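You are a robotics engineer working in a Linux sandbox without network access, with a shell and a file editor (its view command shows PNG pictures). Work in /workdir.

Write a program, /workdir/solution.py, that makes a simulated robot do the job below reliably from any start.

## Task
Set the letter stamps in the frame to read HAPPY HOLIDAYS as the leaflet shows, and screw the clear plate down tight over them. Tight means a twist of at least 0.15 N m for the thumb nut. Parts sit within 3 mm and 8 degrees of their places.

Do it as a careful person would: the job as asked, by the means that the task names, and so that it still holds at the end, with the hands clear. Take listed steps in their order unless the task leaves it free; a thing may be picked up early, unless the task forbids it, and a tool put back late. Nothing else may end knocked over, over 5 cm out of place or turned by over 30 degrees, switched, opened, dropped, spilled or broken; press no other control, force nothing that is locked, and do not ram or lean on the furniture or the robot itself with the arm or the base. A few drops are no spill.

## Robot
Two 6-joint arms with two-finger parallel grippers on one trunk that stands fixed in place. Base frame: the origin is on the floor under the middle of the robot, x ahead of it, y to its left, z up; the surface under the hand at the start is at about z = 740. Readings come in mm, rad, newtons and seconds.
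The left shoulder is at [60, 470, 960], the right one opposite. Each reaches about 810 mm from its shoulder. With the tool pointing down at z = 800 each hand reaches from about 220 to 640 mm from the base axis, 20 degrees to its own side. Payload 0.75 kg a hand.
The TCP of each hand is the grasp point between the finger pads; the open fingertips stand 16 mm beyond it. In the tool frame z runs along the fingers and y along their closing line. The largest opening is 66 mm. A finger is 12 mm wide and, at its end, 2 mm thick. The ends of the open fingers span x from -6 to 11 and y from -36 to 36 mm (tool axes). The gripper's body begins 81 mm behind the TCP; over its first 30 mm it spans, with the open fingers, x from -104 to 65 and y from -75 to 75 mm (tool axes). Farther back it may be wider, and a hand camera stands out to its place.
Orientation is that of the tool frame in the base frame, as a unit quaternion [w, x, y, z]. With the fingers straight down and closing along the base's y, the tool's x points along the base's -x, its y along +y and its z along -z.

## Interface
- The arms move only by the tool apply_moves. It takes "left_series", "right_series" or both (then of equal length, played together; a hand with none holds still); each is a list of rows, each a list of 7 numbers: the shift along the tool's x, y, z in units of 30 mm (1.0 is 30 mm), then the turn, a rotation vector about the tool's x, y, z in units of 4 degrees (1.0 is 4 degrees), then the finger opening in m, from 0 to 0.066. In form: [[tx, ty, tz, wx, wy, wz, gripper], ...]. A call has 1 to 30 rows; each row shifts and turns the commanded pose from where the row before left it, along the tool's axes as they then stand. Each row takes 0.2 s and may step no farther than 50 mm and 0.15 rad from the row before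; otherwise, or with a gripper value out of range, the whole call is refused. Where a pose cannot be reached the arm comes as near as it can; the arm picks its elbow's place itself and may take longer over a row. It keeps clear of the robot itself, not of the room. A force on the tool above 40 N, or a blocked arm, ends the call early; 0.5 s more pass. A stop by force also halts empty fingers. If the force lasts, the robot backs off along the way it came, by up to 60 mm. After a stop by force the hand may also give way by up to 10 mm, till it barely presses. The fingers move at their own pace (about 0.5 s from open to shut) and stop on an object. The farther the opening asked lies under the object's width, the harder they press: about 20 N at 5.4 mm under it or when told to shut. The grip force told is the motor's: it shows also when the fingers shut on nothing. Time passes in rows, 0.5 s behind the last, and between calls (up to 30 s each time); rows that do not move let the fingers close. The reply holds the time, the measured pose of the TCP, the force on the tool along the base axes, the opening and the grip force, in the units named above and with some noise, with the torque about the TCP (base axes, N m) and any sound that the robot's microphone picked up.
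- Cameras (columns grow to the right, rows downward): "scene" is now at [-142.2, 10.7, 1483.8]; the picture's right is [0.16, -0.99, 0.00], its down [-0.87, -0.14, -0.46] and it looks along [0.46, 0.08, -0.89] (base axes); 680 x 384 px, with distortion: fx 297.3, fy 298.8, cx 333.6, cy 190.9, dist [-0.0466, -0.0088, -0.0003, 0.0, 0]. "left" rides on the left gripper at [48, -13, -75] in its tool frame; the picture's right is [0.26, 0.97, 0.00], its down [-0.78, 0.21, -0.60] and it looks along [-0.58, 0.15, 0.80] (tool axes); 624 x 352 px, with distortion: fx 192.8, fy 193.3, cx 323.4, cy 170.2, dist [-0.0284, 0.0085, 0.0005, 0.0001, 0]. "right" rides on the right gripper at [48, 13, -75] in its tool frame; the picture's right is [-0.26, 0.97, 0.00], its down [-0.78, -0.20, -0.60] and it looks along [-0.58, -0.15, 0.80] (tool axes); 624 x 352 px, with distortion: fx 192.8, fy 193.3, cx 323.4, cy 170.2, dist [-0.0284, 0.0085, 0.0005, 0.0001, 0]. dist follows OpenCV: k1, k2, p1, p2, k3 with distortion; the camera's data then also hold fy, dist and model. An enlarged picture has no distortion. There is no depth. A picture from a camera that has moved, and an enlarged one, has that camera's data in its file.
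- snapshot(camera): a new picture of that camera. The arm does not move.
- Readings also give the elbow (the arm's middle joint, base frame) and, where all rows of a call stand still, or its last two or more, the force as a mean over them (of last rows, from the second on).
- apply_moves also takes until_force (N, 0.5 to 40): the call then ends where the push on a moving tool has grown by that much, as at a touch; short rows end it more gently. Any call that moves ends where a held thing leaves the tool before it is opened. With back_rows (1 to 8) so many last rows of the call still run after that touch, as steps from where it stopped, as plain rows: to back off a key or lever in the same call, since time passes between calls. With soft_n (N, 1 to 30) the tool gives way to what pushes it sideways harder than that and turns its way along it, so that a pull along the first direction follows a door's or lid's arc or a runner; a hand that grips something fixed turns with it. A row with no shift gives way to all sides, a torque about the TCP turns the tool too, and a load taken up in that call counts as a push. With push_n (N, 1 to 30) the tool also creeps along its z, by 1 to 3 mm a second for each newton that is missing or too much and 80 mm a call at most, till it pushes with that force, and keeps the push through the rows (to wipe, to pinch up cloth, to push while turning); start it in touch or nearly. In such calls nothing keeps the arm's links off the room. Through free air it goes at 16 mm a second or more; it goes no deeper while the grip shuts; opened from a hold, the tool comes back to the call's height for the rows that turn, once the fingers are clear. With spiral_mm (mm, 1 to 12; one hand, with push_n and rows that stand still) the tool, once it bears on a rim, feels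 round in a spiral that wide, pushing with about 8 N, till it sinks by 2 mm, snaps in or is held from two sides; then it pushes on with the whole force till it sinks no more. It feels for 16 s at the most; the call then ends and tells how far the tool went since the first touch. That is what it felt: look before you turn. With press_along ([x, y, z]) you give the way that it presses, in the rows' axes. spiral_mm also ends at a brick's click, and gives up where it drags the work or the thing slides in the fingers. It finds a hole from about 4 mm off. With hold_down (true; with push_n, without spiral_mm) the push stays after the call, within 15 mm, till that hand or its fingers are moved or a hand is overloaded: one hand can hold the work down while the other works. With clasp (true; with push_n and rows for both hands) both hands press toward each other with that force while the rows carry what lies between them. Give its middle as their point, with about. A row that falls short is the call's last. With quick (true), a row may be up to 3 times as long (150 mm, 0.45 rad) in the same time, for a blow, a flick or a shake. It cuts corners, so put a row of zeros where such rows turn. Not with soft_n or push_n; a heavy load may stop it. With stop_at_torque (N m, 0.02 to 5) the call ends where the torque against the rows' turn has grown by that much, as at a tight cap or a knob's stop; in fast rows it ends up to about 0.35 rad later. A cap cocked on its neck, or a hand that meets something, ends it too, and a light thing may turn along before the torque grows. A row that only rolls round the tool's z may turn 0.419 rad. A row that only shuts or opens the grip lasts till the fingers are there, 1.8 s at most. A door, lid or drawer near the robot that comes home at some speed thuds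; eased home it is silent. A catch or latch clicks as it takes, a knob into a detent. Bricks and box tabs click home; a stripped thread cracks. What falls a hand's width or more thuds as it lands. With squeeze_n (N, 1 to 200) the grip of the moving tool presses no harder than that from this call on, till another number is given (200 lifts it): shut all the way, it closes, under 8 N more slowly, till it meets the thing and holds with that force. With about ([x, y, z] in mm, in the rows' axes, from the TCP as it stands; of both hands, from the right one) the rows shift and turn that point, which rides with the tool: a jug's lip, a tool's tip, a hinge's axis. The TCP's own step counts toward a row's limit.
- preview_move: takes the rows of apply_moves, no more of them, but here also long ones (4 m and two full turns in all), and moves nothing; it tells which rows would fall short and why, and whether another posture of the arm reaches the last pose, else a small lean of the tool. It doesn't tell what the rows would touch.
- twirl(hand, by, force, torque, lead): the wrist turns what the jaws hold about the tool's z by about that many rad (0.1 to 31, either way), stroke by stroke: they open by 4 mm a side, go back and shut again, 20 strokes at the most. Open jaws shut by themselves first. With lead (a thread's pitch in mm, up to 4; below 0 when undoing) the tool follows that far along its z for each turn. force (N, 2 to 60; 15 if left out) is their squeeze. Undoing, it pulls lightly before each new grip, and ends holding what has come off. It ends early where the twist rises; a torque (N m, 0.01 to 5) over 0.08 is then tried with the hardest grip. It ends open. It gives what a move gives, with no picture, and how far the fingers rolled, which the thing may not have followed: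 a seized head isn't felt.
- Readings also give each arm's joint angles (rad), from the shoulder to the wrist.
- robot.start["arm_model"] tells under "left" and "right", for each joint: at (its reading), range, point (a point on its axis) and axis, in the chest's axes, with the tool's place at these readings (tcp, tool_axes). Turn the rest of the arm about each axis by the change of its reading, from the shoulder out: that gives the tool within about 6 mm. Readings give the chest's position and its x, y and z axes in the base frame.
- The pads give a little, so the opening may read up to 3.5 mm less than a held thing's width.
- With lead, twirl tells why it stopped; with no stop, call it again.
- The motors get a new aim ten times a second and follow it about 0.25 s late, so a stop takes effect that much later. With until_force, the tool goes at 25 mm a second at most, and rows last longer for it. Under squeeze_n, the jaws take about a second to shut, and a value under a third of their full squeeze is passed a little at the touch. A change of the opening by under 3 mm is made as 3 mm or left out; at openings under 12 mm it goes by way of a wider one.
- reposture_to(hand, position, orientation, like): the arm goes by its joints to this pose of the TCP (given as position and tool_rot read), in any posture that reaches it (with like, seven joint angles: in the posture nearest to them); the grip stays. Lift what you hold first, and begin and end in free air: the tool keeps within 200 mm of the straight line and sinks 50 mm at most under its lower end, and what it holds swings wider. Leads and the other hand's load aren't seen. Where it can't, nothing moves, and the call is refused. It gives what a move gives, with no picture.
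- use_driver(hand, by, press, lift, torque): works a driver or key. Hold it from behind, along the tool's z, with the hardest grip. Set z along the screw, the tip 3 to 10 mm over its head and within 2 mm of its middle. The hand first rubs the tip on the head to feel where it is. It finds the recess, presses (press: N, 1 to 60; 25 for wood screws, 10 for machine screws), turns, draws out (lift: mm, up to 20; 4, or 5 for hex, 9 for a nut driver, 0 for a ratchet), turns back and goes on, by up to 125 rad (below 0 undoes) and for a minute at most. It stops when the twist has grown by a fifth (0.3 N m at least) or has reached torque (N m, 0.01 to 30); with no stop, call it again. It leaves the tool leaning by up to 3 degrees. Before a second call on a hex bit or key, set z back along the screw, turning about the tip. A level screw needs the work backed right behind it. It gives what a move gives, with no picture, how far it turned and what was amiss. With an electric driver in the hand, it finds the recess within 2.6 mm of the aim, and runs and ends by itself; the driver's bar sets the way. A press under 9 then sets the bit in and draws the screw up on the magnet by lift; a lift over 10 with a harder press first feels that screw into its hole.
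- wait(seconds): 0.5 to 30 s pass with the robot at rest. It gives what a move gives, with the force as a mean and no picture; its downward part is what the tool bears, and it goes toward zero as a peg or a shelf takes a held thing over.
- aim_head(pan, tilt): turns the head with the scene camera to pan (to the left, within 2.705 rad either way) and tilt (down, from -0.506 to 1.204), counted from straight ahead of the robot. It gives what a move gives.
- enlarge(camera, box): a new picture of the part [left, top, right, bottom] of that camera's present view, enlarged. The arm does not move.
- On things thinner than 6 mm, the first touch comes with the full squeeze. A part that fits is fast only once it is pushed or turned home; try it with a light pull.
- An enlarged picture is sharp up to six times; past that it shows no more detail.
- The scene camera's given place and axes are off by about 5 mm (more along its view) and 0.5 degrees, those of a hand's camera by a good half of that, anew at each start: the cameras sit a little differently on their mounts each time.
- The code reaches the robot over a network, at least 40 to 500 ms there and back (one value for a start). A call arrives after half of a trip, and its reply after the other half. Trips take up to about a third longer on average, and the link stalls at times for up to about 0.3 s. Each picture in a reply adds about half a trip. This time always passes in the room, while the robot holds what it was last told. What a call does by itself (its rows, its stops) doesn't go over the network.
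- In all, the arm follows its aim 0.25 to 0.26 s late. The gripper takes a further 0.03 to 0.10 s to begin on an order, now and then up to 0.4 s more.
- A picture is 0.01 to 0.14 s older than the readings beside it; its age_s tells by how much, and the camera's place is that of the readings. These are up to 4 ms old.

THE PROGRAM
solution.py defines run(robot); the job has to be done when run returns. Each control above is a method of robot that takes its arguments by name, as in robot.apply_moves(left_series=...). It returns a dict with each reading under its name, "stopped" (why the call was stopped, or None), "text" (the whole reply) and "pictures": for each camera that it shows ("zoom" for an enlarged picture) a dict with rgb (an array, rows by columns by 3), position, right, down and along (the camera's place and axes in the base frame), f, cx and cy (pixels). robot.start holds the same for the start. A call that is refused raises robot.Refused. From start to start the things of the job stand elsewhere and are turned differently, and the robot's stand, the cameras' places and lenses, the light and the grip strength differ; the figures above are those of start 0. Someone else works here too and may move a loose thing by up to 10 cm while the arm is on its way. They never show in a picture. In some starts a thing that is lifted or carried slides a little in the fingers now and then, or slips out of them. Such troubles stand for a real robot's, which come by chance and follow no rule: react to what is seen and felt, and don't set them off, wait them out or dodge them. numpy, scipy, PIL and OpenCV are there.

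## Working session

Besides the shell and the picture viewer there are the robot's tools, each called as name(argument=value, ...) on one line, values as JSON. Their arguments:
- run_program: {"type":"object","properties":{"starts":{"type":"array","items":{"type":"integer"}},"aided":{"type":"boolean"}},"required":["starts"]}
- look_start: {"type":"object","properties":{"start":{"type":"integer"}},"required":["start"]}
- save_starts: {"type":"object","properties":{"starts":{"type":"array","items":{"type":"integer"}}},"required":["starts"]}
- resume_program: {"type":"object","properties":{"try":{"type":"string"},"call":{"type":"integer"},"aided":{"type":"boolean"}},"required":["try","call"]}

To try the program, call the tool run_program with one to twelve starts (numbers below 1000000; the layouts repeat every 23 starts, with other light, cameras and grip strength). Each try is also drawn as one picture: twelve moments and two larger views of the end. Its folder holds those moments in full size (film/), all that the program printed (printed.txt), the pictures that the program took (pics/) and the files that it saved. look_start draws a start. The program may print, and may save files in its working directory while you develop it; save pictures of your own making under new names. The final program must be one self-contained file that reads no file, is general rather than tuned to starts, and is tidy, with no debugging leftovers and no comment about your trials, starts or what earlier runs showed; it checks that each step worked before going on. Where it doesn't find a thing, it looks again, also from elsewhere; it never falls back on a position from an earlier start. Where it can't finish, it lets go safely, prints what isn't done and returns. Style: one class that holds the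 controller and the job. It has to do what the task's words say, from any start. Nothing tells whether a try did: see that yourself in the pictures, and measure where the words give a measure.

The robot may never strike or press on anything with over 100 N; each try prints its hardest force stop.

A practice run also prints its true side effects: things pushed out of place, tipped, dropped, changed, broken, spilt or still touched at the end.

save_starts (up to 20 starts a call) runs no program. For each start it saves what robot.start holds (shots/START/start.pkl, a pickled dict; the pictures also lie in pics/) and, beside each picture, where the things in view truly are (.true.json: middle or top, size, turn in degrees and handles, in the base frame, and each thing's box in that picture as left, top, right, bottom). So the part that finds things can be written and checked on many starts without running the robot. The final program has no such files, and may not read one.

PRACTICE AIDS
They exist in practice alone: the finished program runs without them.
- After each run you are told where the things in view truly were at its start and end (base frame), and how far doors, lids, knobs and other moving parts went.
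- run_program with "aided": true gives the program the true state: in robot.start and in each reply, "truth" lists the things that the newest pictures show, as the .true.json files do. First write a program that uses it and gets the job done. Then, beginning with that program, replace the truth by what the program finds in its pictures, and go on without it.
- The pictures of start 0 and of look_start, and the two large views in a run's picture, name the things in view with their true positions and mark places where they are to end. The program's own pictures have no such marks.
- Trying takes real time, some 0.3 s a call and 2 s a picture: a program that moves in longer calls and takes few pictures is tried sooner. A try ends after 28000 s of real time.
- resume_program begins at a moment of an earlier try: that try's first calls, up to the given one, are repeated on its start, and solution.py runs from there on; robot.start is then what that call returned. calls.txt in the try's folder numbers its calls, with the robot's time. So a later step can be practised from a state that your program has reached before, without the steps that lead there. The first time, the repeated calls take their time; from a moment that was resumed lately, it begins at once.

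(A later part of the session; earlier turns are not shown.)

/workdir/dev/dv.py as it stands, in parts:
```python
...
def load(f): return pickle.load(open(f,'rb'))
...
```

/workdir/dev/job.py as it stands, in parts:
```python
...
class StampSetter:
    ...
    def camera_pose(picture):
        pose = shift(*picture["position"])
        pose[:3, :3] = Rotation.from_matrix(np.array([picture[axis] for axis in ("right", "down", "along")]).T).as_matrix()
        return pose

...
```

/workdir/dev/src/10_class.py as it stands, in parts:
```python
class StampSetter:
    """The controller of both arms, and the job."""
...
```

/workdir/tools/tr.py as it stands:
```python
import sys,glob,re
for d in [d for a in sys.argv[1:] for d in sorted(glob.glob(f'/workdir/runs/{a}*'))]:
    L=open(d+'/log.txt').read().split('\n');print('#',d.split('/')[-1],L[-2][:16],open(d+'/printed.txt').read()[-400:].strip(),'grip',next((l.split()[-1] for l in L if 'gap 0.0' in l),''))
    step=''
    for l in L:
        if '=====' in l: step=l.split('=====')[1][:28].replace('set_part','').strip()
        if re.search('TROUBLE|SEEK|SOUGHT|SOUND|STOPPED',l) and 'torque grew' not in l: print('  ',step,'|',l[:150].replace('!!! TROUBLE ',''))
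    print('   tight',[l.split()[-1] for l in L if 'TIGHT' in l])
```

```bash
cd /workdir; python3 tools/tr.py 025_start7 | cut -c1-220 | head -40; grep -n "stopped\|STOP" runs/025_start7/log.txt | head -20 | cut -c1-250
```

```text
# 025_start7 [639 1147s] !!!  Stopped, as stopped in row 3 (right hand): the force on the tool passed its limit at 48 N (the readings are from after the stop); the commanded pose is now the measured one. Not done: thumb 
   stamp I (-10.5, -2 | [345 644s] it does not go down
   stamp I (-10.5, -2 | [356 658s] it does not go down
   stamp A (31.5, -20 | [409 737s] it does not go down
   screw_on (100.0, 0, 32) | [620 1121s] STOPPED apply_moves stopped in row 16 (right hand): the force on the tool passed its limit at 76 N (the readin
   screw_on (100.0, 0, 32) | [621 1126s] stopped in row 16 (right hand): the force on the tool passed its limit at 76 N (the readings are from after the stop); the com
   screw_on (100.0, 0, 32) | [622 1126s] STOPPED apply_moves stopped in row 3 (right hand): the force on the tool passed its limit at 57 N (the reading
   screw_on (100.0, 0, 32) | [623 1129s] stopped in row 3 (right hand): the force on the tool passed its limit at 57 N (the readings are from after the stop); the comm
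   screw_on (100.0, 0, 32) | [624 1129s] STOPPED apply_moves stopped in row 3 (right hand): the force on the tool passed its limit at 55 N (the reading
   screw_on (100.0, 0, 32) | [625 1131s] stopped in row 3 (right hand): the force on the tool passed its limit at 55 N (the readings are from after the stop); the comm
   screw_on (100.0, 0, 32) | [626 1131s] STOPPED apply_moves stopped in row 3 (right hand): the force on the tool passed its limit at 54 N (the reading
   screw_on (100.0, 0, 32) | [627 1133s] stopped in row 3 (right hand): the force on the tool passed its limit at 54 N (the readings are from after the stop); the comm
   screw_on (100.0, 0, 32) | [628 1133s] STOPPED apply_moves stopped in row 3 (right hand): the force on the tool passed its limit at 51 N (the reading
   screw_on (100.0, 0, 32) | [629 1135s] stopped in row 3 (right hand): the force on the tool passed its limit at 51 N (the readings are from after the stop); the comm
   screw_on (100.0, 0, 32) | [630 1135s] STOPPED apply_moves stopped in row 3 (right hand): the force on the tool passed its limit at 51 N (the reading
   screw_on (100.0, 0, 32) | [631 1138s] stopped in row 3 (right hand): the force on the tool passed its limit at 51 N (the readings are from after the stop); the comm
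   screw_on (100.0, 0, 32) | [632 1138s] STOPPED apply_moves stopped in row 3 (right hand): the force on the tool passed its limit at 50 N (the reading
   screw_on (100.0, 0, 32) | [633 1140s] stopped in row 3 (right hand): the force on the tool passed its limit at 50 N (the readings are from after the stop); the comm
   screw_on (100.0, 0, 32) | [634 1140s] STOPPED apply_moves stopped in row 3 (right hand): the force on the tool passed its limit at 50 N (the reading
   screw_on (100.0, 0, 32) | [635 1142s] stopped in row 3 (right hand): the force on the tool passed its limit at 50 N (the readings are from after the stop); the comm
   screw_on (100.0, 0, 32) | [636 1142s] STOPPED apply_moves stopped in row 3 (right hand): the force on the tool passed its limit at 50 N (the reading
   screw_on (100.0, 0, 32) | [637 1144s] stopped in row 3 (right hand): the force on the tool passed its limit at 50 N (the readings are from after the stop); the comm
   screw_on (100.0, 0, 32) | [638 1144s] STOPPED apply_moves stopped in row 3 (right hand): the force on the tool passed its limit at 48 N (the reading
   screw_on (100.0, 0, 32) | [639 1147s] stopped in row 3 (right hand): the force on the tool passed its limit at 48 N (the readings are from after the stop); the comm
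   tight ['0.23']
561:[597 1085s] STOPPED apply_moves stopped in row 22 (left hand): the torque grew by the amount asked; the commanded pose is 
583:[620 1121s] STOPPED apply_moves stopped in row 16 (right hand): the force on the tool passed its limit at 76 N (the readin
584:[621 1126s] !!! TROUBLE stopped in row 16 (right hand): the force on the tool passed its limit at 76 N (the readings are from after the stop); the commanded pose is now the measured one
587:[622 1126s] STOPPED apply_moves stopped in row 3 (right hand): the force on the tool passed its limit at 57 N (the reading
588:[623 1129s] !!! TROUBLE stopped in row 3 (right hand): the force on the tool passed its limit at 57 N (the readings are from after the stop); the commanded pose is now the measured one
591:[624 1129s] STOPPED apply_moves stopped in row 3 (right hand): the force on the tool passed its limit at 55 N (the reading
592:[625 1131s] !!! TROUBLE stopped in row 3 (right hand): the force on the tool passed its limit at 55 N (the readings are from after the stop); the commanded pose is now the measured one
595:[626 1131s] STOPPED apply_moves stopped in row 3 (right hand): the force on the tool passed its limit at 54 N (the reading
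596:[627 1133s] !!! TROUBLE stopped in row 3 (right hand): the force on the tool passed its limit at 54 N (the readings are from after the stop); the commanded pose is now the measured one
599:[628 1133s] STOPPED apply_moves stopped in row 3 (right hand): the force on the tool passed its limit at 51 N (the reading
600:[629 1135s] !!! TROUBLE stopped in row 3 (right hand): the force on the tool passed its limit at 51 N (the readings are from after the stop); the commanded pose is now the measured one
603:[630 1135s] STOPPED apply_moves stopped in row 3 (right hand): the force on the tool passed its limit at 51 N (the reading
604:[631 1138s] !!! TROUBLE stopped in row 3 (right hand): the force on the tool passed its limit at 51 N (the readings are from after the stop); the commanded pose is now the measured one
607:[632 1138s] STOPPED apply_moves stopped in row 3 (right hand): the force on the tool passed its limit at 50 N (the reading
608:[633 1140s] !!! TROUBLE stopped in row 3 (right hand): the force on the tool passed its limit at 50 N (the readings are from after the stop); the commanded pose is now the measured one
611:[634 1140s] STOPPED apply_moves stopped in row 3 (right hand): the force on the tool passed its limit at 50 N (the reading
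612:[635 1142s] !!! TROUBLE stopped in row 3 (right hand): the force on the tool passed its limit at 50 N (the readings are from after the stop); the commanded pose is now the measured one
615:[636 1142s] STOPPED apply_moves stopped in row 3 (right hand): the force on the tool passed its limit at 50 N (the reading
616:[637 1144s] !!! TROUBLE stopped in row 3 (right hand): the force on the tool passed its limit at 50 N (the readings are from after the stop); the commanded pose is now the measured one
619:[638 1144s] STOPPED apply_moves stopped in row 3 (right hand): the force on the tool passed its limit at 48 N (the reading
```

```bash
cd /workdir; cat dev/dv.py; cat tools/mont.py; ls shots/7 shots/7/pics runs/025_start7/film; python3 - <<'E'
import pickle,numpy as np
tr,dr=pickle.load(open('runs/025_start7/trace.pkl','rb'))
for c,k,kw,r in tr:
    if 616<=c<=624: print(c,k,r['right_position'],r['right_tool_rot'],r['right_wrist_force'],r['right_wrist_torque'],r['right_joint angles'],r['right_elbow'])
E
```

```text
import sys,pickle,json,glob,time; sys.path.insert(0,'/workdir/dev')
from job import *
np.set_printoptions(precision=2,suppress=True,linewidth=200)
def VO(p,pose=None): return bare().view_of(p,StampSetter.camera_pose(p) if pose is None else pose)
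def load(f): return pickle.load(open(f,'rb'))
def bare(): return StampSetter.__new__(StampSetter)
def draw(S,view,items,others=(),sc=1,crop=None,gamma=.75):
    im=cv2.resize((255*(view.rgb[...,::-1]/255.)**gamma).astype(np.uint8),None,fx=sc,fy=sc,interpolation=cv2.INTER_CUBIC);A=[]
    for m,T in items:
        _,px,_=S.outline(view,m,T,others);A.append(px)
        for u in px: cv2.circle(im,tuple(np.round(((u+.5)*sc-.5)*16).astype(int)),14,(0,0,255),-1,cv2.LINE_AA,4)
    if crop:
        c=S.project(view,items[0][1][:3,3])[0]*sc
        im=cv2.getRectSubPix(im,(crop,crop) if np.isscalar(crop) else crop,(float(np.round(c[0])),float(np.round(c[1]))))
    return im
def grid(ims,cols,out='/workdir/view/a.png'):
    h=max(i.shape[0] for i in ims);w=max(i.shape[1] for i in ims);M=np.zeros(((len(ims)+cols-1)//cols*h,cols*w,3),np.uint8)
    for k,i in enumerate(ims): M[k//cols*h:k//cols*h+i.shape[0],k%cols*w:k%cols*w+i.shape[1]]=i
    cv2.imwrite(out,M)
def truth(s): return json.load(open(glob.glob(f'/workdir/shots/{s}/pics/*scene.true.json')[0]))['things']
def mosaic(s,f=1250):
    pics=[load(f'/workdir/runs/005_start{s}/t{i}.pkl')['pic'] for i in range(6)]
    lo=np.min([(-p['cx']*f/p['f'],-p['cy']*f/p['f']) for p in pics],0);hi=np.max([((680-p['cx'])*f/p['f'],(384-p['cy'])*f/p['f']) for p in pics],0)
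    size=tuple((hi-lo).astype(int));out=np.zeros((size[1],size[0],3),np.uint8)
    for p in pics:
        k=f/p['f'];M=np.array([[k,0,-p['cx']*k-lo[0]],[0,k,-p['cy']*k-lo[1]]])
        cv2.warpAffine(np.ascontiguousarray(p['rgb']),M,size,out,cv2.INTER_LINEAR,cv2.BORDER_TRANSPARENT)
    return VO(dict(pics[0],rgb=out,f=f,cx=-lo[0],cy=-lo[1]))
def topdown(pics,k=1.3):
    pose=shift(*pics[0]['position'])@turn('z',-np.pi/2)@turn('x',np.pi);f=k*(pose[2,3]-TABLE)
    c=np.array([(700-pose[1,3])*k,(880-pose[0,3])*k]);size=(int(1400*k),int(700*k));K=np.array([[f,0,c[0]],[0,f,c[1]],[0,0,1]])
    out=np.zeros((size[1],size[0],3),np.uint8)+np.median(pics[1]['rgb'].reshape(-1,3),0).astype(np.uint8)
    for p in pics:
        v=VO(p);Kp=np.array([[v.f,0,v.centre[0]],[0,v.f,v.centre[1]],[0,0,1]])
        cv2.warpPerspective(np.ascontiguousarray(p['rgb']),K@pose[:3,:3].T@v.pose[:3,:3]@inv(Kp),size,out,cv2.INTER_LINEAR,cv2.BORDER_TRANSPARENT)
    return VO(dict(rgb=out,f=f,cx=c[0],cy=c[1]),pose)
COL=dict(H='green',A='red',P='pink',Y='brown',O='orange',L='purple',I='yellow',D='blue',S='teal')
def furnish(S):
    mk=lambda m:Bag(model=m,pose=None,votes=np.zeros(4),score=0)
    S.frame,S.rack,S.tray,S.leaflet,S.plate=[mk(f()) for f in(S.frame_model,S.rack_model,S.tray_model,S.leaflet_model,S.plate_model)]
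    S.stamps=[mk(S.stamp_model(l)) for l,_,_ in POCKETS];S.nuts=[mk(S.nut_model()) for _ in STUDS]
    S.things=[S.frame,S.rack,S.tray,S.leaflet,S.plate]+S.stamps+S.nuts
def fixed_view(S,s):
    v=topdown([load(f'/workdir/runs/005_start{s}/t{i}.pkl')['pic'] for i in range(6)])
    F=[t for t in truth(s) if 'frame' in t['name']][0];T0=shift(*F['centre'][:2],756.5)@turn('z',F['yaw']*DEG);m=S.frame_model()
    T=S.match(v,m,np.array([T0]),30,[],np.array([10,10,10,.004,.004,.2])).pose
    for _ in range(2): T,sc=S.fit(v,m,T,[],np.array([10,10,10,.002,.002,.2]))
    v.pose=shift(*(T0-T)[:3,3])@v.pose
    return v,(T0-T)[:3,3],to_vector(T@inv(T0))[3:]/DEG,sc
def rv(f):
    d=load(f);rgb,pose,fo,c=d[:4]
    return bare().view_of(dict(rgb=rgb,f=fo,cx=c[0],cy=c[1]),pose),*d[4:]
def pic(f):
    p=json.load(open(f+'.json'));p['rgb']=cv2.imread(f+'.png')[...,::-1].copy();return p
def scat(x,y,c=None,title='',w=400,h=300):
    im=np.full((h,w,3),255,np.uint8);x=np.array(x,float);y=np.array(y,float);c=np.zeros(len(x)) if c is None else np.array(c,float)
    x0,x1,y0,y1=x.min(),x.max()+1e-9,y.min(),y.max()+1e-9;U=lambda a:int(40+(a-x0)/(x1-x0)*(w-50));V=lambda a:int(h-20-(a-y0)/(y1-y0)*(h-40))
    for lo,hi,ax in((x0,x1,0),(y0,y1,1)):
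        st=10**np.floor(np.log10((hi-lo)/2.5));st*=1 if (hi-lo)/st<8 else 2 if (hi-lo)/st<14 else 5
        for t in np.arange(np.ceil(lo/st)*st,hi,st):
            cv2.line(im,*(((U(t),0),(U(t),h-20)) if ax==0 else ((40,V(t)),(w,V(t)))),(215,215,215));cv2.putText(im,'%g'%round(t,4),(U(t)-8,h-5) if ax==0 else (2,V(t)+4),0,.38,(0,0,0))
    col=cv2.applyColorMap(np.uint8(255*(c-c.min())/(np.ptp(c)+1e-9))[None],cv2.COLORMAP_JET)[0]
    for a,b,k in zip(x,y,col): cv2.circle(im,(U(a),V(b)),2,k.tolist(),-1)
    cv2.putText(im,title,(45,12),0,.45,(0,0,0));return im
import sys,cv2,numpy as np
def mont(files,out,cols=2,scale=1.0,rot=False):
    ims=[cv2.imread(f) for f in files]
    if rot: ims=[i[::-1,::-1].copy() for i in ims]
    ims=[cv2.resize(i,None,fx=scale,fy=scale,interpolation=cv2.INTER_CUBIC if scale>1 else cv2.INTER_AREA) for i in ims]
    h=max(i.shape[0] for i in ims); w=max(i.shape[1] for i in ims)
    rows=(len(ims)+cols-1)//cols
    M=np.zeros((rows*h,cols*w,3),np.uint8)
    for k,i in enumerate(ims):
        i=i.copy()
        cv2.putText(i,files[k].split('/')[-1][:-4],(3,12),0,0.45,(0,255,255),1)
        M[k//cols*h:k//cols*h+i.shape[0],k%cols*w:k%cols*w+i.shape[1]]=i
    cv2.imwrite(out,M)
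if __name__=='__main__':
    a=sys.argv
    mont(a[4:],a[1],int(a[2]),abs(float(a[3])),float(a[3])<0)
runs/025_start7/film:
00_0s.png
01_39s.png
02_93s.png
03_137s.png
04_199s.png
05_288s.png
06_397s.png
07_552s.png
08_757s.png
09_886s.png
10_1036s.png
11_1150s.png

shots/7:
pics
start.pkl

shots/7/pics:
000_left.json
000_left.png
000_left.true.json
000_right.json
000_right.png
000_right.true.json
000_scene.json
000_scene.png
000_scene.true.json
616 apply_moves [150.6, -700.1, 1034.2] [0.003, 0.371, 0.929, 0.008] [-0.1, 0.3, 0.5] [-0.04, 0.03, 0.01] [-1.21, -0.36, 0.0, 2.023, 0.016, 1.485, -0.454] [42.2, -424.1, 1262.1]
618 apply_moves [150.6, -700.1, 1034.2] [0.003, 0.371, 0.929, 0.008] [1.0, -0.4, -0.7] [0.01, -0.01, -0.02] [-1.21, -0.36, 0.0, 2.023, 0.016, 1.485, -0.454] [42.2, -424.1, 1262.1]
619 apply_moves [150.6, -700.1, 1034.2] [0.003, 0.371, 0.929, 0.008] [0.1, 1.0, -0.5] [-0.01, -0.03, -0.02] [-1.21, -0.36, 0.0, 2.023, 0.016, 1.485, -0.454] [42.2, -424.1, 1262.1]
620 apply_moves [519.1, -699.1, 973.3] [0.148, 0.115, 0.98, -0.073] [-4.9, 0.1, 4.6] [-0.64, -2.01, 0.54] [-0.447, 0.335, 0.0, 1.442, -0.049, 1.037, -0.197] [200.1, -536.8, 1223.9]
621 reposture_to [519.2, -700.1, 976.1] [0.148, 0.117, 0.979, -0.073] [-10.0, 4.6, -3.8] [-0.27, -0.42, 0.13] [-0.449, 0.333, 0.0, 1.435, -0.047, 1.044, -0.195] [198.9, -537.0, 1224.0]
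622 apply_moves [519.4, -703.4, 976.6] [0.15, 0.108, 0.98, -0.077] [-5.0, 0.6, 2.7] [-0.66, -1.96, 0.55] [-0.452, 0.337, 0.0, 1.429, -0.052, 1.04, -0.213] [200.1, -538.0, 1223.0]
623 reposture_to [519.1, -703.9, 977.1] [0.151, 0.11, 0.979, -0.078] [-7.2, 4.6, -5.2] [-0.09, -0.45, 0.03] [-0.454, 0.335, 0.0, 1.431, -0.052, 1.04, -0.211] [199.0, -538.0, 1224.1]
624 apply_moves [519.7, -708.6, 977.8] [0.151, 0.097, 0.98, -0.084] [-9.5, 3.7, 2.0] [-1.02, -2.59, 0.73] [-0.459, 0.34, 0.0, 1.422, -0.058, 1.037, -0.241] [200.1, -539.1, 1223.1]
```

```bash
cd /workdir; python3 tools/mont.py view/a.png 3 1 $(for i in 0 1 2 3 4 5 6 7 8 9 10 11; do echo shots/$i/pics/000_scene.png; done); python3 -c "
import cv2; print(cv2.imread('/workdir/view/a.png').shape)"
```

```text
(1536, 2040, 3)
```

View /workdir/view/a.png

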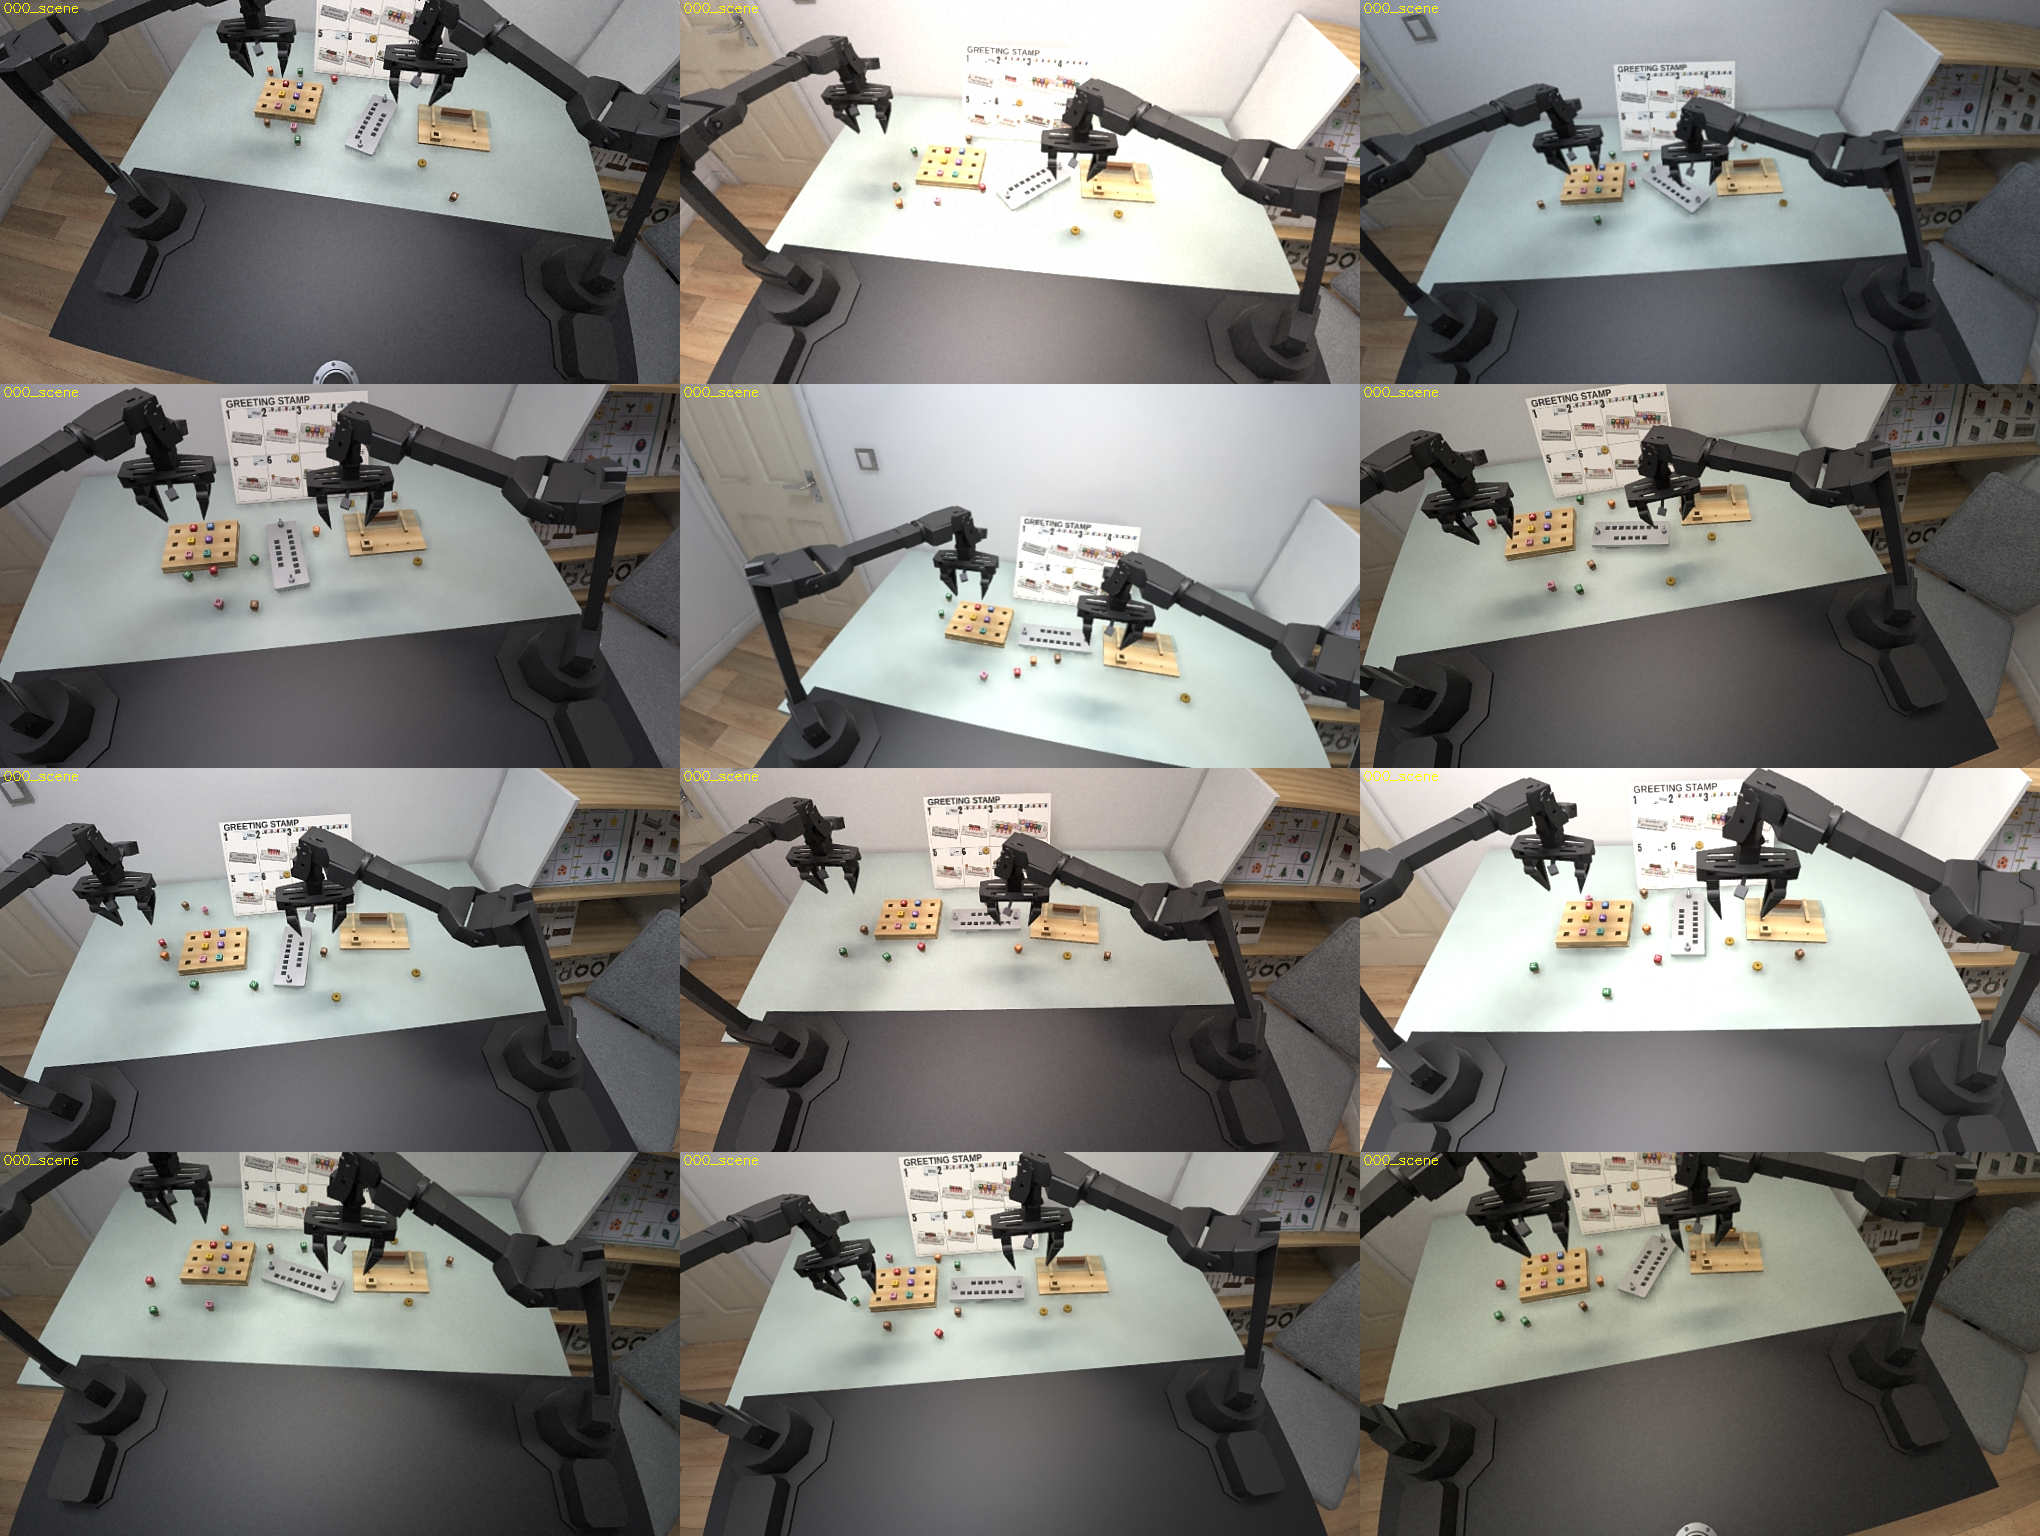

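```bash
cd /workdir; python3 - <<'E'
import sys; sys.path.insert(0,'dev')
from dv import *
# hand-picked top near corner, top far corner of the panel
pts={1:((1358-680,55),(1272-680,6)),2:((1943-1360,60),(1901-1360,17)),6:((578,803-768),(523,778-768)),7:((1279-680,797-768),(1228-680,772-768)),8:((2005-1360,790-768),None),4:((1356-680,508-384),(1308-680,478-384))}
for s,(a,b) in pts.items():
    p=json.load(open(f'shots/{s}/pics/000_scene.json'))
    K=np.array([[p['f'],0,p['cx']],[0,p.get('fy',p['f']),p['cy']],[0,0,1]])
    T=StampSetter.camera_pose(p)
    for q in (a,b):
        if q is None: continue
        u=cv2.undistortPoints(np.array([[q]],float),K,np.array(p['dist']))[0,0]
        r=T[:3,:3]@np.r_[u,1]
        print(s,T[:3,3],[ (T[:3,3]+r*(y-T[1,3])/r[1]).round() for y in (-700,-750,-800)])
E
python3 tools/mont.py view/a.png 2 1 runs/025_start7/film/11_1150s.png runs/025_start7/film/09_886s.png
```

```text
1 [-129.1    8.2 1498.2] [array([ 590., -700., 1194.]), array([ 640., -750., 1172.]), array([ 691., -800., 1151.])]
1 [-129.1    8.2 1498.2] [array([ 998., -700., 1137.]), array([1077., -750., 1112.]), array([1157., -800., 1086.])]
2 [-128.1   -5.5 1499.2] [array([ 549., -700., 1158.]), array([ 598., -750., 1134.]), array([ 646., -800., 1109.])]
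2 [-128.1   -5.5 1499.2] [array([ 778., -700., 1179.]), array([ 843., -750., 1156.]), array([ 908., -800., 1132.])]
6 [-129.3   -9.6 1498. ] [array([ 555., -700., 1163.]), array([ 605., -750., 1138.]), array([ 654., -800., 1114.])]
6 [-129.3   -9.6 1498. ] [array([ 796., -700., 1125.]), array([ 863., -750., 1098.]), array([ 930., -800., 1071.])]
7 [-133.5   -1.3 1492. ] [array([ 605., -700., 1136.]), array([ 657., -750., 1110.]), array([ 710., -800., 1085.])]
7 [-133.5   -1.3 1492. ] [array([ 852., -700., 1086.]), array([ 922., -750., 1057.]), array([ 992., -800., 1027.])]
8 [-131.7   -1.1 1494.1] [array([ 588., -700., 1123.]), array([ 640., -750., 1096.]), array([ 691., -800., 1070.])]
4 [-120.2   18.9 1516.6] [array([ 707., -700., 1215.]), array([ 765., -750., 1195.]), array([ 822., -800., 1174.])]
4 [-120.2   18.9 1516.6] [array([ 945., -700., 1202.]), array([1019., -750., 1180.]), array([1093., -800., 1158.])]
```

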